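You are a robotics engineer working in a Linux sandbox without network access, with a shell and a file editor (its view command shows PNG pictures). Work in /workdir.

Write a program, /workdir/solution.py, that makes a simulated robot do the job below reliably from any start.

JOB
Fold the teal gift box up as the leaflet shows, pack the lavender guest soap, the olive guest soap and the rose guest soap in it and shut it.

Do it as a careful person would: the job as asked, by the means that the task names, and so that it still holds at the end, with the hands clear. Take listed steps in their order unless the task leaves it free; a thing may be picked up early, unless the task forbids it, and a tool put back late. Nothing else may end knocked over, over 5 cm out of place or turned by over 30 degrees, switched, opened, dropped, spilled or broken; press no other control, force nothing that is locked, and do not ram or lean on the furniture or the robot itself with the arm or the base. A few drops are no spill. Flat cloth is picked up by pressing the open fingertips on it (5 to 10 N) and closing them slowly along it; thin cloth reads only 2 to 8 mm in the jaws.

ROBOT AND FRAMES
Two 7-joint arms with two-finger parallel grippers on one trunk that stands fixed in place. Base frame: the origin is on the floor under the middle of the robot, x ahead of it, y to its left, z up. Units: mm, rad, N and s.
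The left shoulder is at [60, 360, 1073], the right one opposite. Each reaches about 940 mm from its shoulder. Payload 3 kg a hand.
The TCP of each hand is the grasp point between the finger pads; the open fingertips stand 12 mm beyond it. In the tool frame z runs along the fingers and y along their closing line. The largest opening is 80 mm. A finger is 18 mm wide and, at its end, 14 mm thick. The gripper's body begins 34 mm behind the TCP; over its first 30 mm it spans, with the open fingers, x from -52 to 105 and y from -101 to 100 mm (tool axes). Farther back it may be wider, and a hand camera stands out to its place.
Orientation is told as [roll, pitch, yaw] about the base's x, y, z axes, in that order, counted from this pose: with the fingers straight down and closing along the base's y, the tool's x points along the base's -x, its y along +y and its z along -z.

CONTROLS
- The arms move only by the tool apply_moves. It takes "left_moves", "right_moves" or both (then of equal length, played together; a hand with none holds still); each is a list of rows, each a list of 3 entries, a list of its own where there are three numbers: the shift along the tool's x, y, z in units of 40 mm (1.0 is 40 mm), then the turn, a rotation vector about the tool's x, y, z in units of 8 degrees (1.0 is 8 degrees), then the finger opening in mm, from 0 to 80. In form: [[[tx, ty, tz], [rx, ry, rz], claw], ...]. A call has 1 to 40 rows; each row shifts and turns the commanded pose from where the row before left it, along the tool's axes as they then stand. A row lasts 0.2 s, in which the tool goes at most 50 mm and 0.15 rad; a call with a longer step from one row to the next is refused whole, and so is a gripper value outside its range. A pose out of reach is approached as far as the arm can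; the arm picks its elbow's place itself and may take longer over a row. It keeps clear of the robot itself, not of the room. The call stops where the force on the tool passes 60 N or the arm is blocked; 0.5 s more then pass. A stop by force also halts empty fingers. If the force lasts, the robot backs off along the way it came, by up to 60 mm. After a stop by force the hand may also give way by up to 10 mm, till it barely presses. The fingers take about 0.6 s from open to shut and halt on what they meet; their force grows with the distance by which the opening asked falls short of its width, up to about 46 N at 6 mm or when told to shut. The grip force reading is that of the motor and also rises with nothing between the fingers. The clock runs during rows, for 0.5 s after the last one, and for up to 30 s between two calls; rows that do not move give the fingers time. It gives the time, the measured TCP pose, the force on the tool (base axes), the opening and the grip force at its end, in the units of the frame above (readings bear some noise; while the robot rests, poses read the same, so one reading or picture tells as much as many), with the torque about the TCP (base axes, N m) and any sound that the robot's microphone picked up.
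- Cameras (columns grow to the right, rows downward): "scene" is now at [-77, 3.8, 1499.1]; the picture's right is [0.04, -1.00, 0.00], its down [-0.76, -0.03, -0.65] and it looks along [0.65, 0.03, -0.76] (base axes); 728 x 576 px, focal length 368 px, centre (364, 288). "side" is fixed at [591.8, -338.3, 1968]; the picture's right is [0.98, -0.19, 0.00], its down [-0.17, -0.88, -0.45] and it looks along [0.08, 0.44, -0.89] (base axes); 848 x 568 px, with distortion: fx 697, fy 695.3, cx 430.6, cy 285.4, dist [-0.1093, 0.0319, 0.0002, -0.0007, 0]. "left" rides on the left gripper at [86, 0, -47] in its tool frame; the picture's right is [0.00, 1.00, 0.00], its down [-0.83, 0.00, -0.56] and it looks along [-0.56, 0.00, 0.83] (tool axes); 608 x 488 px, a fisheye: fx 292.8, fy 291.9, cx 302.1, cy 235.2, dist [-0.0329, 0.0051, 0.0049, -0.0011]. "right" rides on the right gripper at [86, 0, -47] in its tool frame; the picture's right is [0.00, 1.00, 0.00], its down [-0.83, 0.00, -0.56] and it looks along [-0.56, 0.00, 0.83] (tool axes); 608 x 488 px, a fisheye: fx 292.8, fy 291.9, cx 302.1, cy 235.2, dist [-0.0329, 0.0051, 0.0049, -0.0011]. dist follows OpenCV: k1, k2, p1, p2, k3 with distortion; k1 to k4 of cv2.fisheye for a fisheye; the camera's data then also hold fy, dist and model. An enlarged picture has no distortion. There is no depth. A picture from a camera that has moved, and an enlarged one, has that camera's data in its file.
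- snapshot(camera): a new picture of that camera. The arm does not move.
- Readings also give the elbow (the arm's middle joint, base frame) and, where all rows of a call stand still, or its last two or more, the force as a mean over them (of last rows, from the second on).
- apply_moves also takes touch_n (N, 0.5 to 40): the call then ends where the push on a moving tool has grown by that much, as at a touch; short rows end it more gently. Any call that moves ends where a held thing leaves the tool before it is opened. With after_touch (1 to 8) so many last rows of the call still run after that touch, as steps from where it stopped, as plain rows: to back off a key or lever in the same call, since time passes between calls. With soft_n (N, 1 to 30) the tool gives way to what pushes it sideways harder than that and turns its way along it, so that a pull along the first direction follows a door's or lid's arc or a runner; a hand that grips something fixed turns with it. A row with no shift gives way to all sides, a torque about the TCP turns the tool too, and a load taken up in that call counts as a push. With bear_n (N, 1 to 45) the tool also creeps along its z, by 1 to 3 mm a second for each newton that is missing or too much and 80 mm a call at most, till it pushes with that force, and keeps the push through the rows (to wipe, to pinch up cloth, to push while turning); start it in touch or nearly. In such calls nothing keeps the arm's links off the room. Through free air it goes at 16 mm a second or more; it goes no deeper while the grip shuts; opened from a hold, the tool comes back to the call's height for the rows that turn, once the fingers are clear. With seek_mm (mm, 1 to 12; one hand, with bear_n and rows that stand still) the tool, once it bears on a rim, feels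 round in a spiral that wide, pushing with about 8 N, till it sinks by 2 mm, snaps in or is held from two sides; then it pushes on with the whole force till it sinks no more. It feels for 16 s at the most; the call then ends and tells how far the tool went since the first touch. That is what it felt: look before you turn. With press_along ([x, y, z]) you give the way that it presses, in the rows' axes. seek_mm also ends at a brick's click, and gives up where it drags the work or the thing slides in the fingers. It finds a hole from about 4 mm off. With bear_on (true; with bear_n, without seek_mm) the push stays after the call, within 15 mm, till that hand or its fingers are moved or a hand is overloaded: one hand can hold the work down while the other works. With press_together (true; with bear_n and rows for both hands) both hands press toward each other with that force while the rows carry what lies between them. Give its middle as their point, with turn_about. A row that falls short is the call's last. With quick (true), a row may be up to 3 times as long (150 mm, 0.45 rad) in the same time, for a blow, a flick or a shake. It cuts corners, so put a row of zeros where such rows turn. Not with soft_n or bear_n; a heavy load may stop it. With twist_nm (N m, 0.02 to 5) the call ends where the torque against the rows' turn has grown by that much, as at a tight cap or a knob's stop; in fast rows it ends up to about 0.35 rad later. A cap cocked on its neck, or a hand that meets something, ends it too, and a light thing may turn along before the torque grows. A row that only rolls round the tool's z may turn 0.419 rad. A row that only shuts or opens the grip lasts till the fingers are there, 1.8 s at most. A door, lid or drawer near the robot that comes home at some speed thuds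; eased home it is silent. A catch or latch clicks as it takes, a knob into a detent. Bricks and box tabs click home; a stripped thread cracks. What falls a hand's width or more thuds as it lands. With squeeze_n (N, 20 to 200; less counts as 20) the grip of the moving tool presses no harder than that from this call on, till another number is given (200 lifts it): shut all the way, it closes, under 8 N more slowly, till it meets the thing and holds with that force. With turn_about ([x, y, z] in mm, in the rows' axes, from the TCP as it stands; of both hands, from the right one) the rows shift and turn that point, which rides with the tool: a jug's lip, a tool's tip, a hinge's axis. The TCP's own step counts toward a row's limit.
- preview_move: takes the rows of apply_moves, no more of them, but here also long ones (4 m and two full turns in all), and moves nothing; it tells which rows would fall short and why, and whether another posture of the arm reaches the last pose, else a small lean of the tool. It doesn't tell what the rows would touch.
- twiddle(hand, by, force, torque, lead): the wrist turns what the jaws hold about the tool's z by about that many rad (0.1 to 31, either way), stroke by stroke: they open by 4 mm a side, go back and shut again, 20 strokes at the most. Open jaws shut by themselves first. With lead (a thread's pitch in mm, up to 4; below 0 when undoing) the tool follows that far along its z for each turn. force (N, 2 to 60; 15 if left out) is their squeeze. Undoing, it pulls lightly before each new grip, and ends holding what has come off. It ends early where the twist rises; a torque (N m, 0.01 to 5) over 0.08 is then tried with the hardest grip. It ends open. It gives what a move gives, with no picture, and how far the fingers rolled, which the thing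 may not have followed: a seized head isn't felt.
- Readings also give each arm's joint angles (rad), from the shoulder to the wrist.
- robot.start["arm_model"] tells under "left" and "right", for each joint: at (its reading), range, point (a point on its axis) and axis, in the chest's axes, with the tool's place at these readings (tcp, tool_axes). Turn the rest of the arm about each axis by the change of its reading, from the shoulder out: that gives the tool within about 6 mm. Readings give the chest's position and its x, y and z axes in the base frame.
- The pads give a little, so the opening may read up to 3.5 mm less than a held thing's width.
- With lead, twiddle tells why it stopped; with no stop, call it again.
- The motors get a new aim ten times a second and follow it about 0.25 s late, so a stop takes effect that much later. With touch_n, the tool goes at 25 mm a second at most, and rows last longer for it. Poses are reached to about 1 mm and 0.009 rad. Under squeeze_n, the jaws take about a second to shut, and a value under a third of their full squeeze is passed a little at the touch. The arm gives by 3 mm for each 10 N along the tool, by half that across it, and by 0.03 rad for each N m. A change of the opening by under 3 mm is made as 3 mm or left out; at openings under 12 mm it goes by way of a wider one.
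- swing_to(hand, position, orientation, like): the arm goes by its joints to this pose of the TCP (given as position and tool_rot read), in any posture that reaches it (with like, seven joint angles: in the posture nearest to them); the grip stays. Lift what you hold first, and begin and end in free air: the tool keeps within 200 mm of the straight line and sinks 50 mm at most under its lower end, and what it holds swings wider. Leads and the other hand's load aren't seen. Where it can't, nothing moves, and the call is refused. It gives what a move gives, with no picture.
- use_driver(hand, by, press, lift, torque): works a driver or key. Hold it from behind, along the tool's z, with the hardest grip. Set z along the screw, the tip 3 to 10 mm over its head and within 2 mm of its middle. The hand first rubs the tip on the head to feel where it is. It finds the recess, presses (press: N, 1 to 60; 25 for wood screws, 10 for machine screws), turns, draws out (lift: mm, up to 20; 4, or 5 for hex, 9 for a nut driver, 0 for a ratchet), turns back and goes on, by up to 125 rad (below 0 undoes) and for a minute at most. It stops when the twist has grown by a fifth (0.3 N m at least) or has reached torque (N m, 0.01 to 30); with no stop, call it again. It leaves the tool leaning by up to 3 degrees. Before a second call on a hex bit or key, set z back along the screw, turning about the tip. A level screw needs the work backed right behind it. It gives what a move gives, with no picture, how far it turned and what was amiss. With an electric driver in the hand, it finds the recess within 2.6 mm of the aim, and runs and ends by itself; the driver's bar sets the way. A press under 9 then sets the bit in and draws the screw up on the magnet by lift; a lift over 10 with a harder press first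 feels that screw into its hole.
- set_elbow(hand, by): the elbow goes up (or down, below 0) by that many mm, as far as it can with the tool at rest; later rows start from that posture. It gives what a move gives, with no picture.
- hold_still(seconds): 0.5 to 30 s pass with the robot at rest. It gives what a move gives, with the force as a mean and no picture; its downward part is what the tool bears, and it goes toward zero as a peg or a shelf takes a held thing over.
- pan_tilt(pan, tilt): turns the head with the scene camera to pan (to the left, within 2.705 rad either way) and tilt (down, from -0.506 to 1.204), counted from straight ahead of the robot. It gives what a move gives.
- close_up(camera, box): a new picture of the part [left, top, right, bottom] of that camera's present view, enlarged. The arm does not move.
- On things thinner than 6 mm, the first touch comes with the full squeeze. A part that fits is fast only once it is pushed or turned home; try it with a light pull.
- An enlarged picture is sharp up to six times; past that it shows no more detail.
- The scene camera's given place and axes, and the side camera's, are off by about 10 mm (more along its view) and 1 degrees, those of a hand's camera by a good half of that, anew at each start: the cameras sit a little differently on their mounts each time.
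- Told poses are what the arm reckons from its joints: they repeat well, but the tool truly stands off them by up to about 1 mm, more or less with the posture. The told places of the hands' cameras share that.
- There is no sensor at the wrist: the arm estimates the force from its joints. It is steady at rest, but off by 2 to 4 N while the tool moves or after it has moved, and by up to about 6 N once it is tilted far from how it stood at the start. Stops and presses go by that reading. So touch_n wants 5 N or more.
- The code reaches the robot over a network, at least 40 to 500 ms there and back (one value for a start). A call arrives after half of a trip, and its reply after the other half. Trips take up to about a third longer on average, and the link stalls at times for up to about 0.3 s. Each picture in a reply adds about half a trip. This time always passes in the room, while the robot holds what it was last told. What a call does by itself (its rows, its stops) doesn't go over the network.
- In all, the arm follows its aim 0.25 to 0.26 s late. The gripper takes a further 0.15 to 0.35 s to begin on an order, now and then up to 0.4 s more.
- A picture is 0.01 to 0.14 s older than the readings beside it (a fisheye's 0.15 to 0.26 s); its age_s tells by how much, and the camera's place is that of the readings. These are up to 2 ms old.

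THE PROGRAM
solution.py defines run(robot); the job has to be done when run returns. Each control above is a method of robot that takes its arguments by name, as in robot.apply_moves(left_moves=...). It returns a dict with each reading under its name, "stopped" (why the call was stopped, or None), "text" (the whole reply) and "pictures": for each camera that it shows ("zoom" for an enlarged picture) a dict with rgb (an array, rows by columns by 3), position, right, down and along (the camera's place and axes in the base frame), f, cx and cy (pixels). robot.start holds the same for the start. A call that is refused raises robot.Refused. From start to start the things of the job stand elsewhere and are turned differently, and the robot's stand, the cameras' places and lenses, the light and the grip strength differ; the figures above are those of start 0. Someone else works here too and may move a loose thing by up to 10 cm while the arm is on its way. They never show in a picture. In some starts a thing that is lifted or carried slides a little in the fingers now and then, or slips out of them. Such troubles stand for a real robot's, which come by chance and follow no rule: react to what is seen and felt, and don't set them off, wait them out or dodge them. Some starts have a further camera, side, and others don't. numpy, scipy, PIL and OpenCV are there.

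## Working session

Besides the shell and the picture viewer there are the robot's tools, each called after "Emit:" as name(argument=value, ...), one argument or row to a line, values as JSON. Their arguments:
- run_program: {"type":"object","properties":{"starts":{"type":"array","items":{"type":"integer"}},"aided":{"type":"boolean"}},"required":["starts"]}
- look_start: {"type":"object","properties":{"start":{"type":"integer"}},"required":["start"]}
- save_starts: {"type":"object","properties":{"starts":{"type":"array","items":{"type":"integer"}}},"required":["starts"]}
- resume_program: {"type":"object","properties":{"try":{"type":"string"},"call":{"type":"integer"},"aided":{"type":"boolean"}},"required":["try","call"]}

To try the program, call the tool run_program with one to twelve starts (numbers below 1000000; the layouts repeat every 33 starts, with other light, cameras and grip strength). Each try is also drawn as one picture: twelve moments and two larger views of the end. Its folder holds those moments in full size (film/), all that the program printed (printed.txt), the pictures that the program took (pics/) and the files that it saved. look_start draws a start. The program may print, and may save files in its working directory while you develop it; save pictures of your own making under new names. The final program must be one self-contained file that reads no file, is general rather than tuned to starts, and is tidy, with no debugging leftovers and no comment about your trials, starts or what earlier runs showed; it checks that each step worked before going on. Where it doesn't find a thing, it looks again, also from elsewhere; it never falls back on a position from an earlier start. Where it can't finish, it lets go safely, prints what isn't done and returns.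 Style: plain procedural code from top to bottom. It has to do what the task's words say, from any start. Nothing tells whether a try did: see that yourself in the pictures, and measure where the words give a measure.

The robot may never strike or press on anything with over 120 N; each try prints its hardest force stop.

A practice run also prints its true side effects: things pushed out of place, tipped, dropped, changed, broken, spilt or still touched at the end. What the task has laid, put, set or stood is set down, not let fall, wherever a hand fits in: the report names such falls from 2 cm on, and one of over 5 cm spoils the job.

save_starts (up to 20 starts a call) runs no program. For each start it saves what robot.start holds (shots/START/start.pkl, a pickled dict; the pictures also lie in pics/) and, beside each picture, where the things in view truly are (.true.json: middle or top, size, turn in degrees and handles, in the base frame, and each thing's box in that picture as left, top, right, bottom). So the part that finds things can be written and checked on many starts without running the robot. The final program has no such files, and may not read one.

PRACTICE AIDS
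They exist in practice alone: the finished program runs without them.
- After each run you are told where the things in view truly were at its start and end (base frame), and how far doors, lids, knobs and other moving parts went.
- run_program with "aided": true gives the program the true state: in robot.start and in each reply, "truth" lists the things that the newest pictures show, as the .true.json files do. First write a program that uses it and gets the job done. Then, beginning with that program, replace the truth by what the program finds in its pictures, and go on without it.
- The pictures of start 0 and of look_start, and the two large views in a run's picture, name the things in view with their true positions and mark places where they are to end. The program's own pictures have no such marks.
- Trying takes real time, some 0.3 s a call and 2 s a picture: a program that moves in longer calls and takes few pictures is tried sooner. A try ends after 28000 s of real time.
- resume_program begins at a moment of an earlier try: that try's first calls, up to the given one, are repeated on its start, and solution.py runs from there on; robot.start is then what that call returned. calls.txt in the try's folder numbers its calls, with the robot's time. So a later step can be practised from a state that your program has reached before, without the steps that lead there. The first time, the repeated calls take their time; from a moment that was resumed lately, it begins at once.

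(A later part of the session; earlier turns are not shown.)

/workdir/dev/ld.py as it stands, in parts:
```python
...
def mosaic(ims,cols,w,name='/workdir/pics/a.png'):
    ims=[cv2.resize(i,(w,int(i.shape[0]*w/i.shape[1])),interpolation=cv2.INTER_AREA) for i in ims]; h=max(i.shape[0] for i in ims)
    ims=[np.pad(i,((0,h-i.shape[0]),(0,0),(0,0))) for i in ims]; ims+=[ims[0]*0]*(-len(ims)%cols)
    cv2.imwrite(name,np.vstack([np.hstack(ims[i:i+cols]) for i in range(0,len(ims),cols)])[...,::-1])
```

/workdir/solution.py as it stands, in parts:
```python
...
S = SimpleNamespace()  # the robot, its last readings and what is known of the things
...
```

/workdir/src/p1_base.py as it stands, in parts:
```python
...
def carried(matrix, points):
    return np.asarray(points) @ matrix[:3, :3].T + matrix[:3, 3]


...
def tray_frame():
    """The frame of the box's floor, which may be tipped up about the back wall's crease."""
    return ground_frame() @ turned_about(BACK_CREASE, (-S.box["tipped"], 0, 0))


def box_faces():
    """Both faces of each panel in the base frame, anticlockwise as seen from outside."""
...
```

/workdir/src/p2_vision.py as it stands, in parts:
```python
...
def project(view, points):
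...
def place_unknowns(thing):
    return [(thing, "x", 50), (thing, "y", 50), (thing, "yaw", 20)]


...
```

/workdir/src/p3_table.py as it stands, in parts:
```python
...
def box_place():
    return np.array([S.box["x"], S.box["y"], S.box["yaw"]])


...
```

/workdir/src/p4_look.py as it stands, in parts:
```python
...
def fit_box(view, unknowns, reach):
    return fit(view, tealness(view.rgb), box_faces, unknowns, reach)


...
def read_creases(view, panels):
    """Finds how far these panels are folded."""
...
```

```bash
cd /workdir && cat src/p5_walls.py src/p6_lid.py src/p7_soaps.py
```

```text
# ---------------------------------------------------------------- folding the walls

def come_down(hand, point, axes, corner=TIP):
    """Lowers the shut fingers beside the card till they are just clear of the table, and gives that height."""
    travel(hand, spot(point + 7 * UP, axes, 0, corner))
    beyond_table = move(hand, shifted(hand, -11 * UP), step=1, touch_n=5)
    table = 0.6 if beyond_table else where(hand, corner)[2]
    if table > 2.8:
        raise Stuck("the fingers came down on something")
    move(hand, spot(point + (table + 0.9) * UP, axes, 0, corner))
    return table + 0.9


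def push_blank(contact, inward, heading, distance):
    """Pushes the flat blank along the table by its edge."""
    facing = 125 - S.box["yaw"]
    axes = attitude(facing + wrap(inward - facing, 180))
    tip = np.append(contact, 0) - FINGER_HALF_WIDTH * toward(inward)
    tip[2] = come_down("left", tip - 14 * toward(inward), axes)
    path = []
    for part in np.linspace(0, 1, 9):
        x, y, turn = push_result(contact, heading, part * distance)
        path.append(spot(tip, axes, 0, within=ground_frame() @ frame((x, y, 0), turn * UP)))
    move("left", *path, step=5, touch_n=10)
    S.box["x"], S.box["y"] = laid(box_place(), [(x, y)])[0]
    S.box["yaw"] += turn
    move("left", shifted("left", -8 * toward(inward)))


def place_blank():
    """Pushes the blank to where both hands can work on it, and corrects the cameras' places there."""
    goal = best_place(FOR_WALLS)
    good = min(25, merit(goal, FOR_WALLS) - 6)
    for _ in range(16):
        push = plan_push(goal) if merit(box_place(), FOR_WALLS) < good else None
        if push is None:
            break
        push_blank(*push)
        look()
    if merit(box_place(), FOR_WALLS) < good - 25:
        raise Stuck("the flat box is not where both hands reach it")
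    middle = carried(ground_frame(), BALANCE)
    if (fit_box(view_from_above("left", middle), place_unknowns(S.box), 10) < 0.5 or not align_scene_camera()
            or fit_box(view_from_above("right", middle), mount_unknowns("right"), 30) < 0.5):
        raise Stuck("the views of the flat box do not agree")


def side_of(hand):
    """The sign of the box's x on this hand's side."""
    return SIDES[hand] if sin(S.box["yaw"]) < 0 else -SIDES[hand]


def other(hand):
    return HANDS[1 - HANDS.index(hand)]


def outward(hand, lean, turn=0):
    """The attitude in which the two hands fit side by side: the camera and the wrist to the outside."""
    return attitude(90 - 90 * side_of(hand) + turn, (side_of(hand) * lean, 0))


def press_on(hand, point, axes, opening, force, corner=TIP):
    travel(hand, spot(point + 9 * UP, axes, opening, corner))
    touch_down(hand, 16)
    bear(hand, force, bear_on=True)


def hold_down(hand, x, y, lean, opening, force=25):
    """Presses the card to the table, x from the middle on the hand's own side."""
    press_on(hand, (side_of(hand) * x, y, CARD), outward(hand, lean), opening, force)


def leading_corner(axes, out, opening=0):
    """The edge of the fingertips that leads when they move against the direction out."""
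    across = -np.round(axes.T @ out)[:2] * [FINGER_HALF_WIDTH, FINGER_THICKNESS + opening / 2]
    return (*across, TIP[2])


def lift_edge(hand, crease, out, width, heading, angle):
    """Presses the fingertips against a flat panel's edge and takes it up, so that it stays off the table."""
    axes = attitude(heading)
    corner = leading_corner(axes, out)
    come_down(hand, crease + (width + 6) * out, axes, corner)
    bear(hand, 12, -out)
    if S.read["stopped"] or abs((where(hand, corner) - crease) @ out - width) > 7:
        raise Stuck("the fingers did not find the card's edge")
    move(hand, *[shifted(hand, width * (sin(a) * UP - (1 - cos(a)) * out)) for a in range(3, angle + 1, 3)], step=4)
    move(hand, spot(crease + (width + 16) * out + 30 * UP, axes, 0, corner), step=12)


def behind_panel(width, angle):
    """How far out from the crease and how high the fingertips stand to push a panel over to this angle."""
    radius = np.interp(angle, [70, 90, 110], [width, width - 8, width - 12])
    out = radius * cos(angle) + CARD / 2 * sin(angle) - np.interp(angle, [0, 70, 130, 170], [3, 0, 0, 6])
    return out, max(2.5, radius * sin(angle) + CARD / 2 * (1 - cos(angle)) - np.interp(angle, [70, 90], [8, 0]))


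def fold_panel(hand, crease, out, width, headings, lean, angle, seconds):
    """Lifts a flat panel, pushes it well past where it is to stay, and holds it while the crease sets."""
    out = toward(out)
    lift_edge(hand, crease, out, width, headings[0], 45)

    def at(along, height, part):
        axes = attitude(headings[1], (side_of(hand) * lean * min(1, part), 0))
        return spot(crease + along * out + height * UP, axes, 0, leading_corner(axes, out))

    go(hand, at(width + 16, 30, 0), at(width + 8, 2.5, 0))
    move(hand, *[at(*behind_panel(width, a), a / 90) for a in range(10, angle + 1, 5)], step=5, touch_n=14)
    wait(seconds)
    rise(hand, 100)


def fold_side(hand):
    hold_down(other(hand), 50, 0, 12, 50, 22)
    out = 90 - 90 * side_of(hand)
    fold_panel(hand, (side_of(hand) * 96.5, 0, 0), out, 48, (270, out), 12, 135, 6)
    S.box[f"{hand} side"] = 77
    look(f"{hand} side")
    if S.box[f"{hand} side"] < 60:
        raise Stuck("the side did not stay up")


def fold_ear(hand, end, angle):
    """Straddles the side with open fingers and draws the ear at its front (-1) or back (1) end in."""
    side = side_of(hand)

    def at(a, opening, shift=(0, 0, 0)):
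        axes = outward(hand, np.interp(a, [110, 140], [12, 5]), -side * end * np.interp(a, [10, 60], [28, 8]))
        radius = np.interp(a, [90, 91, 120, 170], [46, 28.6, 28.6, 60])
        off = np.interp(a, [130, 160], [1.5, 4.5])
        point = np.array([side * (100 - radius * sin(a) + off * cos(a)), end * (58.2 + radius * cos(a) + off * sin(a)), 0])
        point -= axes @ [FINGER_HALF_WIDTH * (1 if a > 90 else -1), opening / 2 * np.sign(axes[1, 1] * end), 0]
        point[2] = np.interp(a, [30, 60, 120, 150], [14, 17, 17, 11])
        return spot(point + shift, axes, opening)

    travel(hand, at(-10, 80, (side * 12, 0, 48)), 100)
    go(hand, at(-10, 80), step=8, touch_n=10)
    move(hand, *[at(a, 80) for a in range(0, 61, 10)], step=5, touch_n=12)
    grip(hand, 40)
    move(hand, *[at(a, 40) for a in range(90, angle + 1, 10)], step=5, touch_n=12)
    if end > 0:
        wait(5)
    move(hand, *[at(a, 40) for a in range(angle, 109, -10)], step=5)
    move(hand, at(80, 80), at(60, 80), step=5)
    rise(hand, 100)


def fold_ears(hand):
    hold_down(other(hand), 22 if S.box[f"{other(hand)} back ear"] > 45 else 45, 0, 12, 40, 20)
    fold_ear(hand, 1, 150)
    fold_ear(hand, -1, 130)
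    S.box.update({f"{hand} front ear": 77, f"{hand} back ear": 92})
    look(f"{hand} side", f"{hand} front ear", f"{hand} back ear")


def roll_front():
    """Folds the front wall up and the inner wall over it, and presses the tabs home."""
    hold_down("left", 8, 98, 10, 80)
    crease, out, width = np.array([53, -109.6, 0]), toward(270), 55
    lift_edge("right", crease, out, width, 0, 60)

    def leading(y, z, lean=0):
        axes = attitude(0, (10, -lean))
        return spot((66, y, z), axes, 36, leading_corner(axes, out, 36))

    def backing(z, lean, opening):
        """The outer finger holds the front wall upright while the inner one turns the inner wall down."""
        return spot((66, FRONT - 5, z), attitude(0, (10, -lean)), opening, (0, max(opening, 10) / 2, TIP[2]))

    arc = [behind_panel(width, a) for a in range(15, 81, 5)]
    go("right", leading(-205, 30), leading(-200, 6), leading(-175, 5), step=8)
    move("right", *[leading(crease[1] - along, height) for along, height in arc], step=5, touch_n=15)
    move("right", leading(-100, 55, 10), leading(-75, 59, 25), backing(38, 25, 36), step=5, touch_n=20)
    # An ear that the inner wall has drawn in blocks it, and springs back when the wall is eased.
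    for _ in range(5):
        if move("right", backing(30, 0, 36), step=3, touch_n=22):
            break
        move("right", shifted("right", 6 * out), shifted("right", 6 * out + 6 * UP), backing(38, 25, 36), step=3)
    else:
        raise Stuck("the inner wall does not go down over the ears")
    go("right", backing(16, 0, 27), step=3, touch_n=25)
    rise("left", 100)
    for opening in (18, 12, 0):
        move("right", *[backing(14, 0, opening)] * 4)
    press_on("left", (-40, FRONT, RIM + 2), outward("left", 5), 0, 25)
    grip("right", 30)
    rise("right", 100)
    S.box.update({name: 90 for name in PANELS if name.endswith(("side", "ear", "top", "inner wall", "front wall"))})
    look("front wall")
    if S.clicks < 2 or S.box["front wall"] < 80:
        raise Stuck("the tabs did not click home")


# ---------------------------------------------------------------- back wall, wings and flap

def on_front_wall(heading, opening, height=30):
    return spot((0, FRONT, height), attitude(heading), opening, within=tray_frame())


def take_tray(place):
    """Takes the box by its front wall, so that the wrist can turn with it to a place; gives the hand's heading."""
    turn = wrap(place[2] - S.box["yaw"])
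    heading = min((0, 180), key=lambda h: abs(wrist_turn("left", on_front_wall(h, 0)[0]) + turn / 2))
    travel("left", on_front_wall(heading, 40, 70))
    go("left", on_front_wall(heading, 40), step=8, touch_n=8)
    if not 6 < grip("left", 0) < 14:
        raise Stuck("the fingers did not get the front wall")
    return heading


def carry_tray(heading, **changes):
    """Slides, turns or tips the box that the left hand holds."""
    before, path = dict(S.box), []
    rows = int(max(abs(change) / (15 if key in "xy" else 4) for key, change in changes.items())) + 1
    for row in range(1, rows + 1):
        S.box.update({key: before[key] + change * row / rows for key, change in changes.items()})
        path.append(on_front_wall(heading, 0))
    go("left", *path)


def slide_tray(heading, place):
    x, y, yaw = place - box_place()
    carry_tray(heading, x=x, y=y, yaw=wrap(yaw))


def leave_tray(heading):
    grip("left", 40)
    go("left", on_front_wall(heading, 40, 75), step=12)


def bring_tray(needs):
    place = best_place(needs)
    heading = take_tray(place)
    slide_tray(heading, place)
    leave_tray(heading)
    look()


def fold_back_wall():
    """Tips the tray up against the back wall, which the table holds, and leaves the box resting on its lid."""
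    place = best_place(FOR_WINGS)
    heading = take_tray(place)
    carry_tray(heading, tipped=92 - S.box["tipped"])
    wait(3)
    carry_tray(heading, tipped=-48)
    slide_tray(heading, place)
    leave_tray(heading)
    look("tipped")


def fold_wing(hand):
    side = side_of(hand)
    name = "left wing" if side < 0 else "right wing"
    hold_down(other(hand), 67, 196, 12, 20)
    fold_panel(hand, (side * 92, 189, 0), 90 - 90 * side, 40, (90, 90), 0, 170, 5)
    S.box[name] = 99
    look(name)
    if S.box[name] < 88:
        raise Stuck("the wing did not stay in")


def fold_flap():
    """Leaves the flap short of square, so that it will press against the front wall and hold the lid shut."""
    hold_down("left", 12, 148, 8, 36, 30)
    heading = 90 - 90 * side_of("right")
    fold_panel("right", (side_of("right") * 60, 222.7, 0), 90, 40, (heading, heading), 8, 120, 1)
    S.box["flap"] = 66
    look("flap")
    if S.box["flap"] < 45:
        raise Stuck("the flap did not stay in")


def stand_tray():
    """Brings the box to where it is packed and shut, and sets it back on its floor."""
    place = best_place(FOR_LID)
    heading = take_tray(place)
    slide_tray(heading, place)
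    S.box["back wall"] = S.box["tipped"]
    carry_tray(heading, tipped=-S.box["tipped"])
    leave_tray(heading)
    look("back wall")


def shut_lid():
    """The left hand pushes the lid over while the right one first holds the box and then tucks the flap in."""
    def along(angle):
        return np.array([0, cos(angle), sin(angle)])

    def behind_lid(angle, shift=(0, 0, 0)):
        opening = np.interp(angle, [70, 110], [0, 80])
        point = BACK_CREASE + np.interp(angle, [40, 75], [155, 128]) * along(angle)
        if angle > 90:
            point = LID_CREASE + 80 * along(angle)
        return spot(point + CARD / 2 * along(angle - 90) + shift, attitude(180, (0, 38)), opening,
                    (0, -opening / 2 - FINGER_THICKNESS, TIP[2]))

    def on_flap(lid, flap, gap=CARD / 2):
        point = LID_CREASE + 113 * along(lid) + 21 * along(lid + flap) + gap * along(lid + flap - 90)
        return spot(point, axes, 50, corner)

    axes, corner = attitude(270, (0, -33)), (-FINGER_HALF_WIDTH, 0, TIP[2])
    press_on("right", (0, FRONT - 0.5, RIM), axes, 50, 15, corner)
    first = min(S.box["back wall"] - 9, 80)
    travel("left", behind_lid(first, (0, 15, 0)))
    move("left", *[behind_lid(angle) for angle in np.linspace(first, 90, 20)], touch_n=15)
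    move("left", *[behind_lid(angle) for angle in range(95, 151, 5)], touch_n=15)
    go("right", shifted("right", (0, -3, 8)), shifted("right", (0, -26, 36)), on_flap(150, 60, 14), step=8)
    S.aim["right"] = tool("right")
    go("right", on_flap(150, 60, 6))
    angles = [*np.linspace((150, 60), (152, 112), 12), *np.linspace((153, 112), (163, 112), 8)]
    play({"left": [behind_lid(lid) for lid, _ in angles], "right": [on_flap(*both) for both in angles]})
    go("right", shifted("right", (0, -60, 30)), step=20)
    park("right")
    move("left", *[behind_lid(angle) for angle in (166, 169, 172)], touch_n=15)
    go("left", shifted("left", (0, 20, 40)), step=10)
    travel("left", spot((0, -35, RIM + 30), attitude(90), 60), 110)
    move("left", spot((0, -35, RIM + 1), attitude(90), 60), step=4, touch_n=15)
    wait(3)
    rise("left", 120)
    S.box.update({"back wall": 90, "lid": 90, "flap": 90, "left wing": 90, "right wing": 90})
    look("lid")


# ---------------------------------------------------------------- the soaps

# Colours against the table's, as the logarithms of red and of blue over green.
SOAPS = {"lavender": (0.0, 0.55), "olive": (-0.42, -0.03), "rose": (0.2, 0.32)}
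SURROUNDINGS = [(0, 0), (-0.02, -0.25), (-0.17, 0.24), (-0.86, 0.24)]  # table, board, grey things, box
SOAP_SIZES = [(60, 36, 21), (60, 21, 36)]


def soap_faces(soap):
    pose = frame((soap["x"], soap["y"], soap["z"]), soap["yaw"] * UP)
    half = np.array(soap["size"]) / 2 - 0.7  # its edges are rounded
    ring = np.array([(1, -1, 0), (1, 1, 0), (-1, 1, 0), (-1, -1, 0)])
    top, bottom = carried(pose, (ring + UP) * half), carried(pose, (ring - UP) * half)
    return [top, bottom[::-1]] + [np.array([bottom[k - 1], bottom[k], top[k], top[k - 1]]) for k in range(4)]


def tints(view):
    """A view's colours against the table's."""
    tint = np.log((view.rgb[..., ::2] + 4) / (view.rgb[..., 1:2] + 4))
    bare = MAP_CORNER + CELL * np.argwhere((S.inside > 30) & (S.room > 60))[::5, ::-1]
    pixels = project(view, np.insert(bare.astype(float), 2, S.box["z"], -1))[None]
    seen = sample(view.rgb, pixels, 0)
    seen = (seen.min(-1) > 30) & (tealness(seen) < 0)
    return tint - (np.median(sample(tint, pixels, 0)[seen], 0) if seen.any() else 0)


def likeness(tint, name, colour):
    """Above zero where a tint is nearer to this soap's colour than to any other."""
    others = SURROUNDINGS + [SOAPS[other_name] for other_name in SOAPS if other_name != name]
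    return (np.min([length(tint - rival) for rival in others], 0) - length(tint - colour)).astype(np.float32)


def spot_soap(view, name):
    """The soap as a view shows it, with the share of its outline that is seen, or None."""
    tint, best = tints(view), None
    patches = broad_parts((likeness(tint, name, SOAPS[name]) > 0) & (view.rgb.max(-1) > 40), 5)
    _, labels, stats, centres = cv2.connectedComponentsWithStats(patches)
    for label in 1 + np.argsort(-stats[1:, cv2.CC_STAT_AREA])[:8]:
        middle = seen_at(view, centres[label], S.box["z"] + 20)
        area = stats[label, cv2.CC_STAT_AREA] * scale(view, middle) ** 2
        if not 700 < area < 6000 or mapped(S.inside, middle[:2]) < 0:
            continue
        field = likeness(tint, name, np.median(tint[labels == label], 0))
        for size, yaw in product(SOAP_SIZES, range(0, 180, 45)):
            soap = dict(zip("xyz", middle), yaw=yaw, size=size, view=view, field=field)
            soap["share"] = fit(view, field, partial(soap_faces, soap), place_unknowns(soap) + [(soap, "z", 1)], 16)
            soap["merit"] = overlap(view, soap_faces(soap), labels == label) - 0.03 * SOAP_SIZES.index(size)
            if best is None or soap["merit"] > best["merit"]:
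                best = soap
    return best


def find_soap(name):
    for view in views_of_the_table():
        soap = spot_soap(view, name)
        if soap and view.camera == "scene":
            soap = spot_soap(close_up(np.vstack(soap_faces(soap)), 150), name)
        if soap and (soap["share"] > 0.7 or in_box(soap)):
            return soap
    raise Stuck(f"the {name} soap is not to be seen")


def soap_in_box_frame(soap):
    return carried(np.linalg.inv(ground_frame()), [soap[key] for key in "xyz"])


def in_box(soap):
    return (abs(soap_in_box_frame(soap)[:2]) < (88, 50)).all()


def arm_stretch(hand, pose):
    """The distance from the shoulder to the wrist."""
    out = carried(pose, (0, 0, -207)) - [*SHOULDER[hand], S.read["chest position"][2]]
    return np.hypot(out @ pose[:3, 2], length(out @ pose[:3, :2]) - 88)


def choose_grasp(soap, hands):
    """The hand, pose and lean that take a soap by its ends as upright as the arm's reach allows."""
    grasps = []
    for hand, turn, lean, sideways in product(hands, (-90, 90), range(-8, 41, 4), range(-12, 13, 4)):
        within = frame([soap[key] for key in "xyz"], (soap["yaw"] + turn) * UP)
        depth = min(soap["size"][2] / 2 - 7, 16 - soap["size"][2] / 2) - lean / 12
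        pose, _ = spot((0, 0, -depth), attitude(0, (-lean, sideways)), 80, within=within)
        strain = max(0, arm_stretch(hand, pose) - 698) + max(0, abs(wrist_turn(hand, pose)) - 150)
        grasps.append((abs(lean) + 2 * abs(sideways) + 3 * strain + abs(wrist_turn(hand, pose)) / 60
                       + arm_stretch(hand, pose) / 50, hand, pose, lean))
    return min(grasps, key=lambda grasp: grasp[0])[1:]


def take_soap(name, soap):
    """Looks at the soap from close by and takes it; gives the hand, its lean and the soap's middle in its frame."""
    for _ in range(4):
        hand, pose, lean = choose_grasp(soap, HANDS)
        park(other(hand))
        travel(hand, (pose @ frame((0, 0, -90)), 80))
        earlier, soap = soap, spot_soap(snapshot(hand), name)
        if soap is None:
            break
        if np.hypot(soap["x"] - earlier["x"], soap["y"] - earlier["y"]) > 15:
            continue
        for width in (10, 6, 4, 3):
            matches = [match_outline(seen["view"], seen["field"], partial(soap_faces, soap), width) for seen in (earlier, soap)]
            adjust(place_unknowns(soap) + [(soap, "z", 2)], [misses for misses, _ in matches], width / 3)
        hand, pose, lean = choose_grasp(soap, [hand])
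        go(hand, (pose @ frame((0, 0, -35)), 80))
        go(hand, (pose, 80), step=5, touch_n=7)
        if not 54 < grip(hand, 0, squeeze_n=30) < 64:
            raise Stuck(f"the fingers did not get the {name} soap")
        return hand, lean, carried(np.linalg.inv(tool(hand)), [soap[key] for key in "xyz"])
    raise Stuck(f"the {name} soap is not where it was seen")


def pack_soap(name):
    """Lays a soap across the box, in the place that is freest."""
    soap = find_soap(name)
    if not in_box(soap):
        taken = [soap_in_box_frame(packed)[0] for packed in S.packed.values()]
        x = max((48, 0, -48), key=lambda place: min([abs(place - used) for used in taken] + [42]))
        hand, lean, middle = take_soap(name, soap)
        # A soap that was taken at a slant comes down on one edge and settles away from the camera.
        x -= 18 * (1 - cos(lean)) * np.sign(lean) + 10.5 * sin(lean)
        low = 85 if where(hand)[1] < 60 else None
        go(hand, (tool(hand) @ frame((0, 0, -30)) if lean > 10 else shifted(hand, 30 * UP)[0], 0), step=10)
        travel(hand, spot((x, 5, 85), attitude(180), 0, middle * [1, 0, 1]), low)
        move(hand, shifted(hand, -76 * UP), step=4, touch_n=6)
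        if where(hand)[2] > 40:
            raise Stuck(f"the {name} soap did not go down into the box")
        grip(hand, 67)
        rise(hand, 85)
        look()
        soap = find_soap(name)
    if not in_box(soap):
        raise Stuck(f"the {name} soap is not in the box")
    S.packed[name] = soap
```

```bash
cd /workdir && cat src/tail.py src/m1.py b.sh r.sh l.sh; ls dev runs
```

```text
import sys as _sys, time as _time, pickle as _pickle, traceback as _tb
np.set_printoptions(suppress=True,precision=1,linewidth=200)
ABBR={"left side":"LS","right side":"RS","left front ear":"LFE","right front ear":"RFE","left back ear":"LBE","right back ear":"RBE","front wall":"FW","wall top":"WT","inner wall":"IW","back wall":"BW","lid":"LID","left lid wing":"LW","right lid wing":"RW","lid flap":"FL"}
TR={}; SHOWN={}
def log(*a):
    with open('log.txt','a') as f: print(*a,file=f)
class Spy:
    def __init__(s,r): s.r=r; s.start=r.start; s.Refused=r.Refused; s.n=0; s.t=0
    def __getattr__(s,name):
        def call(**kw):
            fs=[f.name for f in _tb.extract_stack()][:-1]; fs=fs[len(fs)-fs[::-1].index('run'):]
            r=getattr(s.r,name)(**kw); s.n+=1; s.t=r.get('clock',s.t)
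            for t in r.get('truth') or []: TR[t['name'].replace('teal gift box','box')]=t
            now={a:round(TR['box '+k]['now']) for k,a in ABBR.items() if 'box '+k in TR}
            for k,t in TR.items():
                if k=='box' or 'soap' in k: now[k[:4]]=(*[round(v) for v in t['centre']],round(t['yaw']),round(t.get('tilt',0)))
            ch=[k for k in now if k not in SHOWN or np.abs(np.subtract(now[k],SHOWN[k])).max()>1]; SHOWN.update({k:now[k] for k in ch})
            o=[f'{s.n} t{s.t:.0f}','/'.join(f for f in fs if f not in('play','move','go','<genexpr>','<listcomp>','attempt','stage','_run'))[-40:]]
            if 'left_position' in r and hasattr(S,'box'):
                S.read=r
                for h in HANDS:
                    if h+'_moves' in kw: o+=[h[0].upper(),where(h),'F',np.round(ground_frame()[:3,:3].T@r[h+'_ft_force']).astype(int),f"g{r[h+'_gripper_width']:.1f}"]
            if r.get('stopped'): o+=['touch' if 'as much as was asked' in r['stopped'] else 'STOP:'+r['stopped'][26:150]]
            if r.get('heard'): o+=['HEARD',r['heard']]
            with open('text.txt','a') as f: print(s.n,[l for l in r['text'].split('\n') if not l.startswith(('left_','right_','chest','head','clock')) or 'joint' in l],file=f)
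            log(*o,*[f'{k}={now[k]}'.replace(' ','') for k in ch]); return r
        return call
def cmp(tag):
    if 'box' not in TR: return log('##',tag,S.robot.n,box_place(),' '.join(f"{a}={S.box[k.replace('lid ','')]:.0f}" for k,a in ABBR.items()))
    T=TR['box']; c=carried(tray_frame(),[0,0,1.5])
    log('##',tag,S.robot.n,f't{S.robot.t:.0f}',np.round(box_place()),'err',np.array([*(c-T['centre']),wrap(S.box['yaw']-T['yaw'])]),' '.join(f"{a}={S.box[k.replace('lid ','')]:.0f}/{TR['box '+k]['now']:.0f}" for k,a in ABBR.items() if 'box '+k in TR and (k.replace('lid ','') in tag or abs(S.box[k.replace('lid ','')]-TR['box '+k]['now'])>8)))
_rc=read_creases
def read_creases(view,panels):
    q=_rc(view,panels); cmp(f'look {q:.2f} '+','.join(panels))
    im=view.rgb.astype(np.uint8); _pickle.dump((SimpleNamespace(**{**vars(view),'rgb':im}),dict(S.box),S.mount,TR),open(f'look{S.robot.n:03d}.pkl','wb'))
    for f in box_faces(): cv2.polylines(im,[np.round(project(view,f)).astype(np.int32)],True,(255,255,0))
    cv2.imwrite(f'look{S.robot.n:03d}.jpg',im[...,::-1]); return q
def keep(): _pickle.dump({k:v for k,v in vars(S).items() if k not in('robot','read')},open(f'state{S.robot.n:03d}.pkl','wb'))
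def run(robot):
    S.robot, S.read, S.clicks = Spy(robot), robot.start, 0
    S.box=dict.fromkeys([*PANELS,'x','y','yaw','tipped'],0.0); S.box['z']=min(tool(h)[2,3] for h in HANDS)-240
    S.aim={h:tool(h) for h in HANDS}; S.opening={h:80 for h in HANDS}
    for h in HANDS:
        out=tool(h)[:2,3]-SHOULDER[h]; go(h,shifted(h,(*(out*(290/length(out)-1)),0)))
    try:
        survey(); cmp('survey'); keep(); log('## goal',best_place(FOR_WALLS))
        place_blank(); cmp('placed'); keep(); log('## merit',merit(box_place(),FOR_WALLS),*S.mount.values()); park(*HANDS); keep()
        for h in HANDS: fold_side(h); keep()
        for h in HANDS: fold_ears(h); keep()
        roll_front(); keep(); log('## clicks',S.clicks)
    except Stuck as e: log('## STUCK',e)
#!/bin/bash
cd /workdir; cat src/p*.py src/tail.py src/$1.py > solution.py; python -c "import ast;ast.parse(open('solution.py').read())"; date
#!/bin/bash
# r.sh state-file 'python statements'
cd /workdir; cat > src/m2.py <<F
def run(robot):
    vars(S).update(_pickle.loads($(python -c "print(open('$1','rb').read() if 0 else '__import__(\"zlib\").decompress('+repr(__import__('zlib').compress(open('$1','rb').read()))+')')")))
    S.robot=Spy(robot); S.robot.n=int('$1'[-7:-4]); wait(0.5)
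    try:
        $2
    except Stuck as e: log('## STUCK',e)
F
./b.sh m2
#!/bin/bash
sed -E 's/^([0-9]+) t[0-9]+ ([a-z_]+\/)*/\1 /; s/  */ /g; s/\[ /[/g' | cut -c1-${1:-150}
dev:
c1.py
e1.py
e10.py
e11.py
e12.py
e13.py
e14.py
e15.py
e16.py
e17.py
e18.py
e2.py
e3.py
e4.py
e5.py
e6.py
e7.py
e8.py
e9.py
fold0.py
fold1.py
ld.py
lib0.py
lib1.py
mont.py
r1.py
r2.py
r3.py
t1.py
t2.py
t3.py
t4.py
t5.py
t6.py
t7.py
two.py

runs:
002_start0
003_start0
004_start3
005_start3
006_start3
007_start3
008_start3
009_start3
010_start3
011_start3
012_start3
013_start3
013_start36
013_start69
014_start3
015_start3
016_start3
017_start3
018_start3
019_start3
020_start1
020_start10
020_start17
020_start18
020_start2
021_start3
022_start3
023_start3
024_start3
025_start3
026_start3
027_start3
028_start3
029_start3
031_start0
031_start18
031_start2
031_start3
031_start37
031_start44
031_start47
031_start6
031_start7
031_start9
032_start0
032_start18
032_start37
032_start7
033_start18
033_start47
033_start7
034_start7
035_start7
036_start7
037_start7
```

View /workdir/start0/pics/000_scene.png

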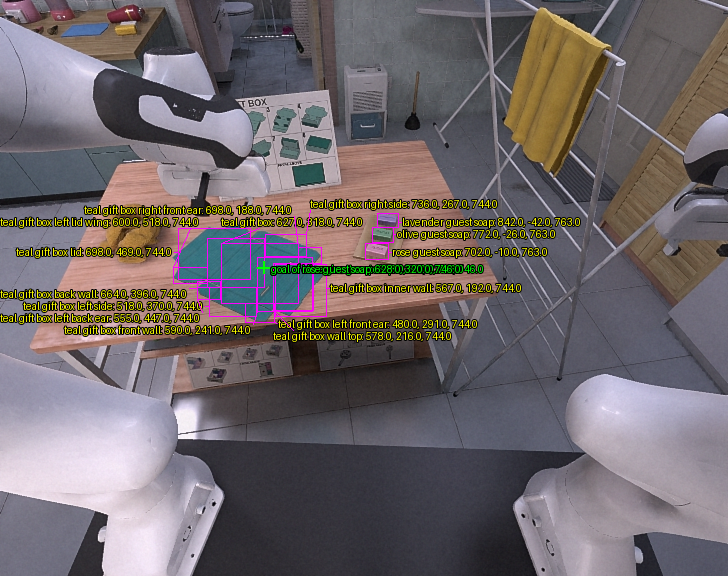

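```bash
cd /workdir && ls runs/037_start7 runs/037_start7/pics pics; grep -E '=|##|STOP|HEARD' runs/037_start7/log.txt | ./l.sh; cat dev/ld.py dev/t4.py dev/t7.py; cat tools_truth.py
```

```text
pics:
a.png
avg.npy
b.png
cal0.pkl
cal18.pkl
cal2.pkl
cal3.pkl
cal37.pkl
cal44.pkl
cal47.pkl
cal6.pkl
cal7.pkl
cal9.pkl
m0.png
m12.png
m18.png
m6.png

runs/037_start7:
calls.txt
film
film.png
log.txt
look227.jpg
look227.pkl
look239.jpg
look239.pkl
look241.jpg
look241.pkl
look245.jpg
look245.pkl
look249.jpg
look249.pkl
look253.jpg
look253.pkl
pics
printed.txt
solution.py
state227.pkl
text.txt

runs/037_start7/pics:
264_zoom.json
264_zoom.png
275_zoom.json
275_zoom.png
288_zoom.json
288_zoom.png
289_scene.json
289_scene.png
290_zoom.json
290_zoom.png
292_right.json
292_right.png
294_zoom.json
294_zoom.png
296_left.json
296_left.png
298_zoom.json
298_zoom.png
300_left.json
300_left.png
302_zoom.json
302_zoom.png
218 wait LS=89 RS=89 LFE=90 RFE=90 LBE=87 RBE=88 FW=89 WT=88 IW=91 BW=0 LW=0 box=(527,282,750,-80,0) lave=(761,-45,769,19,0) oliv=(741,25,769,16,0) ro
219 travel L [-0.3 -58. 69. ] F [0 3 1] g40.0 LID=0
222 carry_tray L [-1.4 -58.5 31.4] F [2 0 1] g9.7 box=(569,100,751,5,0) lave=(767,-48,769,15,0) oliv=(752,22,769,12,0) rose=(736,93,769,9,0) soap=(752
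226 travel L [-182.8 428.1 199.9] F [2 1 2] g39.7 RW=0 FL=0
## look 0.94 227 t561 [569. 99. 5.] err [-0.3 -1. -0.3 -0.4] FW=130/89
230 grip L [0.1 -57. 30.6] F [2 1 0] g9.7 IW=93
231 carry_tray L [0.5 94.4 121.3] F [2 0 4] g9.7 LBE=90 RBE=90 BW=90 box=(565,164,811,5,90)
232 wait WT=86
233 carry_tray L [-0.5 -4.9 104. ] F [0 1 2] g9.7 LBE=86 RBE=88 BW=42 box=(567,118,791,4,42)
234 carry_tray L [-0.7 -4.1 104.2] F [0 0 3] g9.7 box=(702,364,791,110,42)
## look 0.14 tipped 239 t597 [739. 373. 109.] err [24.1 5. -4.2 -0.6] FW=130/89 BW=0/42
## look 0.22 tipped 241 t597 [3378. -1674. -95.] err [2688. -2038.9 -2.7 154.8] FW=130/89 BW=0/42
## look 0.14 tipped 245 t605 [747. 378. 109.] err [36.5 11.4 -11.1 -0.7] FW=130/89 BW=0/42
## look 0.04 tipped 249 t614 [742. 406. 109.] err [32.6 39.5 -13.8 -0.9] FW=130/89 BW=0/42
## look 0.15 tipped 253 t621 [759. 382. 109.] err [52.1 16.6 -18.6 -0.6] FW=130/89 BW=0/42
## STUCK the box is not to be seen as it should be
import sys,pickle,time,glob; sys.path.append('/workdir')
exec(''.join(open(f).read() for f in sorted(glob.glob('/workdir/src/p*.py'))))
np.set_printoptions(suppress=True,precision=1,linewidth=200)
STARTS=[0,2,3,37,7,9,47,44,18,6]
def fresh():
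    S.box=dict.fromkeys([*PANELS,'x','y','yaw','tipped'],0.0); S.box['z']=750; S.mount={c:np.zeros(6) for c in('scene','left','right')}
def data(s): return pickle.load(open(f'/workdir/runs/031_start{s}/data.pkl','rb'))
def mosaic(ims,cols,w,name='/workdir/pics/a.png'):
    ims=[cv2.resize(i,(w,int(i.shape[0]*w/i.shape[1])),interpolation=cv2.INTER_AREA) for i in ims]; h=max(i.shape[0] for i in ims)
    ims=[np.pad(i,((0,h-i.shape[0]),(0,0),(0,0))) for i in ims]; ims+=[ims[0]*0]*(-len(ims)%cols)
    cv2.imwrite(name,np.vstack([np.hstack(ims[i:i+cols]) for i in range(0,len(ims),cols)])[...,::-1])
exec(open('t3.py').read().split("if __name__")[0])
import os
def setup(s):
    f=f'/workdir/pics/cal{s}.pkl'; D=data(s)
    if not os.path.exists(f):
        D,V=calib(s,False)
        T=D['truth']['teal gift box']; S.box.update(x=T['centre'][0],y=T['centre'][1],yaw=T['yaw'])
        v=make_view('scene',D['zoom']); S.mount['scene'][:]=0
        mount=lambda c:[(S.mount[c],k,10 if k<3 else 1) for k in range(6)]
        fit(v,tealness(v.rgb),box_faces,mount('scene')[3:],45); fit(v,tealness(v.rgb),box_faces,mount('scene'),10)
        pickle.dump((S.box,S.mount),open(f,'wb'))
    S.box,S.mount=pickle.load(open(f,'rb')); S.scene=make_view('scene',D['scene']); return D
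def topview():
    xs=np.arange(1150,150,-2.5); ys=np.arange(900,-700,-2.5); xx,yy=np.meshgrid(xs,ys,indexing='ij'); P=np.stack([xx,yy,xx*0+S.box['z']],-1)
    im=sample(S.scene.rgb,project(S.scene,P),0).astype(np.uint8)
    im[abs(mapped(S.inside,P[...,:2]))<5]=255,0,0; im[abs(mapped(S.room,P[...,:2])-5)<2.5]=0,0,255
    return im
def tpx(p): return np.stack([(900-p[...,1])/2.5,(1150-p[...,0])/2.5],-1).astype(np.int32)
if __name__=='__main__':
    ims=[]
    for s in STARTS:
        setup(s); map_table(); im=topview(); cv2.putText(im,str(s),(10,30),0,1,(255,255,255),2); ims.append(im)
    mosaic(ims,4,450)
exec(open('t4.py').read().split("\nif __name__")[0])
for s in STARTS:
    D=setup(s); map_table(); T=D['truth']; h=[k for k in D if k.startswith('soap_')][0]; o=[]; t0=time.time()
    S.mount[h[5:]][:]=0
    for v in (S.scene,make_view('scene',D['soaps']),make_view(h[5:],D[h])):
        for n in SOAPS:
            r=spot_soap(v,n); t=T[n+' guest soap']
            o.append('-' if r is None else f"{np.hypot(r['x']-t['centre'][0],r['y']-t['centre'][1]):.0f},{wrap(r['yaw']-t['yaw'],180):.0f},{r['share']*100:.0f}{'*'*SOAP_SIZES.index(r['size'])}")
        o.append('|')
    print(s,*o,round(time.time()-t0,1))
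import json,glob,sys
def truth(s):
    d={}
    for f in glob.glob(f'/workdir/shots/{s}/pics/*.true.json'):
        for t in json.load(open(f))['things']:
            t=dict(t); t.pop('box',None); d[t['name']]=t
    return d
```

```bash
cd /workdir/dev && cat > t8.py <<'E'
exec(open('ld.py').read())
def loadlook(f):
    v,box,mount,TR=pickle.load(open(f,'rb')); v.rgb=v.rgb.astype(np.float32); S.box=box; S.mount=mount; return v,TR
def draw(v,faces=None):
    im=v.rgb.astype(np.uint8).copy()
    for f in faces or box_faces(): cv2.polylines(im,[np.round(project(v,f)).astype(np.int32)],True,(255,255,0))
    return im
if __name__=='__main__':
    v,TR=loadlook('/workdir/runs/037_start7/look239.pkl')
    print(S.box); print(TR['box'])
    T=TR['box']
    S.box.update({'front wall':90,'tipped':42,'yaw':110})
    c=carried(tray_frame(),[0,0,1.5]); S.box['x']+=T['centre'][0]-c[0]; S.box['y']+=T['centre'][1]-c[1]
    print(box_place()); a=draw(v)
    S.box['tipped']=44
    print(fit_box(v,place_unknowns(S.box),30),box_place())
    print(read_creases(v,['tipped']),box_place(),S.box['tipped'])
    mosaic([a,draw(v)],2,600)
E
python t8.py
```

```text
{'floor': 0.0, 'front wall': np.float64(129.78902000586393), 'wall top': 90, 'inner wall': 90, 'back wall': 0.0, 'lid': 0.0, 'flap': 0.0, 'left side': 90, 'left front ear': 90, 'left back ear': 90, 'left wing': 0.0, 'right side': 90, 'right front ear': 90, 'right back ear': 90, 'right wing': 0.0, 'x': np.float64(738.79486026161), 'y': np.float64(373.11329999842894), 'yaw': np.float64(109.40780990317447), 'tipped': np.float64(36.928194971098435), 'z': np.float64(748.1999999999999)}
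{'name': 'teal gift box', 'centre': [703.0, 364.0, 791.0], 'size': [193.0, 123.0, 3.0], 'yaw': 110.0, 'tilt': 42, 'foot_top_z': [749.0, 834.0]}
[717.9 369.4 110. ]
0.19597989949748743 [721.  369.8 109.6]
0.16748768472906403 [725.5 370.  109.6] 48.40669921333403
```

View /workdir/pics/a.png

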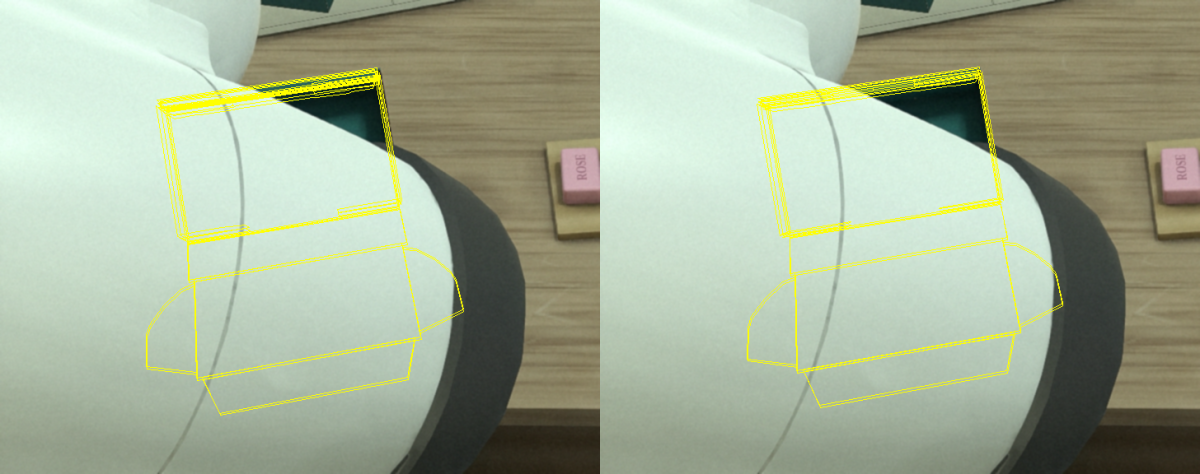

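```bash
cd /workdir && grep -E '^(218|219|222|226|229|231|233|234|236|237|238|244|248|252) ' runs/037_start7/text.txt | cut -c1-330; python - <<'E'
import pickle
s=pickle.load(open('/workdir/shots/7/start.pkl','rb'))
import json
print(json.dumps(s['arm_model']['left']))
for n in range(0,20):
    s=pickle.load(open(f'/workdir/shots/{n}/start.pkl','rb'))
    print(n,s['left_joint angles'],s['left_elbow'],s['right_elbow'])
E
```

```text
218 ['left_joint angles: [-2.63, 0.953, 2.065, 2.826, -0.913, 1.131, 0.201]', 'right_joint angles: [-0.572, -0.981, 0.948, 2.934, 0.857, 1.108, -0.387]']
219 ['left_joint angles: [-1.241, 0.719, 1.286, 2.559, -1.178, 0.761, -0.391]', 'right_joint angles: [-0.574, -0.979, 0.949, 2.934, 0.857, 1.107, -0.387]', "left joints allow a turn about the tool's z of: [3.316, -2.967]"]
222 ['left_joint angles: [-0.333, 0.953, 0.939, 1.915, -1.042, 0.864, 1.258]', 'right_joint angles: [-0.572, -0.977, 0.948, 2.934, 0.857, 1.105, -0.387]', "left joints allow a turn about the tool's z of: [4.887, -2.094]"]
226 ['left_joint angles: [-2.543, 1.105, 1.988, 2.813, -1.035, 1.25, 0.281]', 'right_joint angles: [-0.572, -0.977, 0.948, 2.934, 0.855, 1.105, -0.387]', "left joints allow a turn about the tool's z of: [4.014, -1.92]"]
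229 ['left_joint angles: [-0.522, 1.285, 1.229, 1.892, -1.393, 1.164, -1.777]', 'right_joint angles: [-0.572, -0.977, 0.946, 2.934, 0.855, 1.105, -0.387]', "left joints allow a turn about the tool's z of: [1.745, -5.236]"]
231 ['left_joint angles: [-1.44, 1.721, 1.18, 2.297, -0.044, 0.602, -3.519]', 'right_joint angles: [-0.572, -0.977, 0.946, 2.934, 0.855, 1.105, -0.387]', "left joints allow a turn about the tool's z of: [0.0, -6.283]"]
233 ['left_joint angles: [-0.819, 0.894, 1.112, 2.337, -0.091, 0.187, -2.937]', 'right_joint angles: [-0.571, -0.977, 0.946, 2.934, 0.855, 1.103, -0.386]', "left joints allow a turn about the tool's z of: [1.396, -5.934]"]
234 ['left_joint angles: [0.031, 0.682, 0.209, 1.997, 1.108, -0.524, -2.302]', 'right_joint angles: [-0.571, -0.977, 0.946, 2.934, 0.855, 1.103, -0.386]', "left joints allow a turn about the tool's z of: [4.014, -4.363]"]
236 ['left_joint angles: [0.152, 0.539, 0.105, 2.136, 1.133, -0.485, -2.243]', 'right_joint angles: [-0.571, -0.976, 0.946, 2.934, 0.853, 1.103, -0.386]', "left joints allow a turn about the tool's z of: [4.014, -4.363]"]
237 ['left_joint angles: [0.229, 0.473, 0.037, 2.114, 1.309, -0.433, -2.402]', 'right_joint angles: [-0.571, -0.976, 0.946, 2.934, 0.853, 1.103, -0.386]', "left joints allow a turn about the tool's z of: [4.189, -4.538]"]
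238 ['left_joint angles: [1.766, 0.86, -2.142, 2.847, 0.831, 1.04, -1.084]', 'right_joint angles: [-0.571, -0.976, 0.946, 2.934, 0.853, 1.103, -0.386]', "left joints allow a turn about the tool's z of: [2.967, -3.491]"]
244 ['left_joint angles: [1.765, 0.86, -2.14, 2.845, 0.831, 1.038, -1.086]', 'right_joint angles: [-0.571, -0.979, 0.941, 2.936, 0.852, 1.107, -0.394]', "right joints allow a turn about the tool's z of: [2.793, -4.712]"]
248 ['left_joint angles: [1.761, 0.857, -2.143, 2.843, 0.827, 1.038, -1.086]', 'right_joint angles: [-0.571, -0.977, 0.941, 2.936, 0.85, 1.108, -0.393]', "left joints allow a turn about the tool's z of: [2.967, -3.491]"]
252 ['left_joint angles: [1.77, 0.852, -2.149, 2.847, 0.824, 1.031, -1.082]', 'right_joint angles: [-0.571, -0.977, 0.941, 2.936, 0.85, 1.107, -0.393]', "left joints allow a turn about the tool's z of: [2.967, -3.491]"]
{"at": [-0.16947, -0.19827, -0.00349, 2.35794, -0.0007, 0.98175, -0.17244], "range": [[-2.86234, 2.86234], [-1.72788, 1.72788], [-2.86234, 2.86234], [0.10472, 3.03687], [-2.86234, 2.86234], [-0.57596, 3.12414], [-3.64774, 2.07694]], "point": [[60.0, 360.0, 0.0], [60.0, 360.0, 0.0], [-1.4, 349.5, 309.8], [78.3, 363.4, 326.1], [438.0, 426.2, 181.4], [438.0, 426.2, 181.4], [524.8, 441.3, 74.4]], "axis": [[0.0, 0.0, -1.0], [-0.1686, 0.9857, 0.0], [0.1941, 0.0332, -0.9804], [-0.1721, 0.9851, -0.0007], [-0.8192, -0.1427, 0.5554], [-0.1717, 0.9851, -0.0002], [-0.0002, 0.0002, 1.0]], "slides": [false, false, false, false, false, false, false], "tcp": [524.8, 441.2, -25.6], "tool_axes": [[-1.0, -0.0002, -0.0002], [-0.0002, 1.0, -0.0002], [0.0002, -0.0002, -1.0]]}
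0 [0.028, -0.168, 0.075, 2.34, 0.016, 0.969, 0.094] [88.1, 353.0, 1398.0] [26.2, -338.9, 1397.0]
1 [0.049, -0.326, 0.058, 2.505, 0.023, 0.963, 0.091] [36.9, 356.3, 1399.0] [138.9, -334.8, 1389.0]
2 [-0.145, -0.202, 0.031, 2.512, 0.009, 0.833, -0.12] [77.0, 360.1, 1399.0] [138.9, -316.1, 1387.0]
3 [0.63, 0.077, 0.119, 1.929, -0.01, 1.136, 0.752] [140.1, 290.0, 1381.9] [80.9, -364.0, 1399.0]
4 [0.14, -0.094, 0.112, 2.424, 0.014, 0.812, 0.241] [110.2, 343.8, 1395.0] [188.9, -322.1, 1371.1]
5 [0.367, 0.026, 0.103, 2.079, -0.005, 1.037, 0.469] [141.1, 320.0, 1387.0] [89.9, -365.1, 1398.0]
6 [-0.026, -0.148, 0.028, 2.265, 0.003, 1.026, 0.0] [95.0, 359.0, 1397.9] [152.0, -314.0, 1383.0]
7 [-0.169, -0.199, -0.003, 2.358, 0.0, 0.983, -0.173] [78.1, 363.0, 1399.1] [24.1, -340.1, 1397.1]
8 [0.288, -0.23, 0.119, 2.283, 0.031, 1.089, 0.389] [64.1, 348.1, 1399.0] [62.0, -349.1, 1399.0]
9 [0.063, -0.265, 0.093, 2.515, 0.031, 0.892, 0.133] [56.0, 352.9, 1399.0] [118.0, -318.9, 1391.9]
10 [0.169, -0.326, 0.148, 2.498, 0.058, 0.967, 0.276] [35.1, 351.9, 1398.2] [192.8, -324.9, 1369.2]
11 [0.066, -0.539, 0.049, 2.63, 0.03, 1.051, 0.093] [-31.1, 362.1, 1387.0] [106.0, -326.0, 1394.9]
12 [0.105, -0.072, 0.127, 2.241, 0.01, 0.972, 0.225] [117.9, 343.0, 1394.1] [112.0, -349.1, 1395.0]
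13 [0.009, -0.031, -0.003, 2.192, 0.002, 0.983, 0.005] [133.1, 359.9, 1391.1] [148.9, -322.1, 1385.0]
14 [0.449, 0.415, 0.086, 1.492, -0.035, 1.239, 0.539] [239.0, 266.0, 1329.0] [-12.1, -361.2, 1392.0]
15 [0.557, -0.267, 0.148, 2.379, 0.047, 1.028, 0.675] [50.2, 352.0, 1399.0] [-3.0, -355.1, 1393.0]
16 [0.312, 0.04, 0.066, 2.105, -0.003, 0.997, 0.38] [148.9, 326.0, 1385.1] [43.9, -351.1, 1399.0]
17 [0.182, -0.157, 0.098, 2.525, 0.023, 0.771, 0.264] [90.0, 346.1, 1398.0] [-5.3, -366.9, 1393.1]
18 [-0.087, -0.049, 0.014, 2.304, 0.0, 0.887, -0.073] [126.9, 364.9, 1393.0] [146.9, -309.0, 1382.8]
19 [0.021, -0.234, 0.023, 2.386, 0.007, 0.988, 0.04] [67.0, 357.9, 1400.0] [158.8, -314.1, 1381.1]
```

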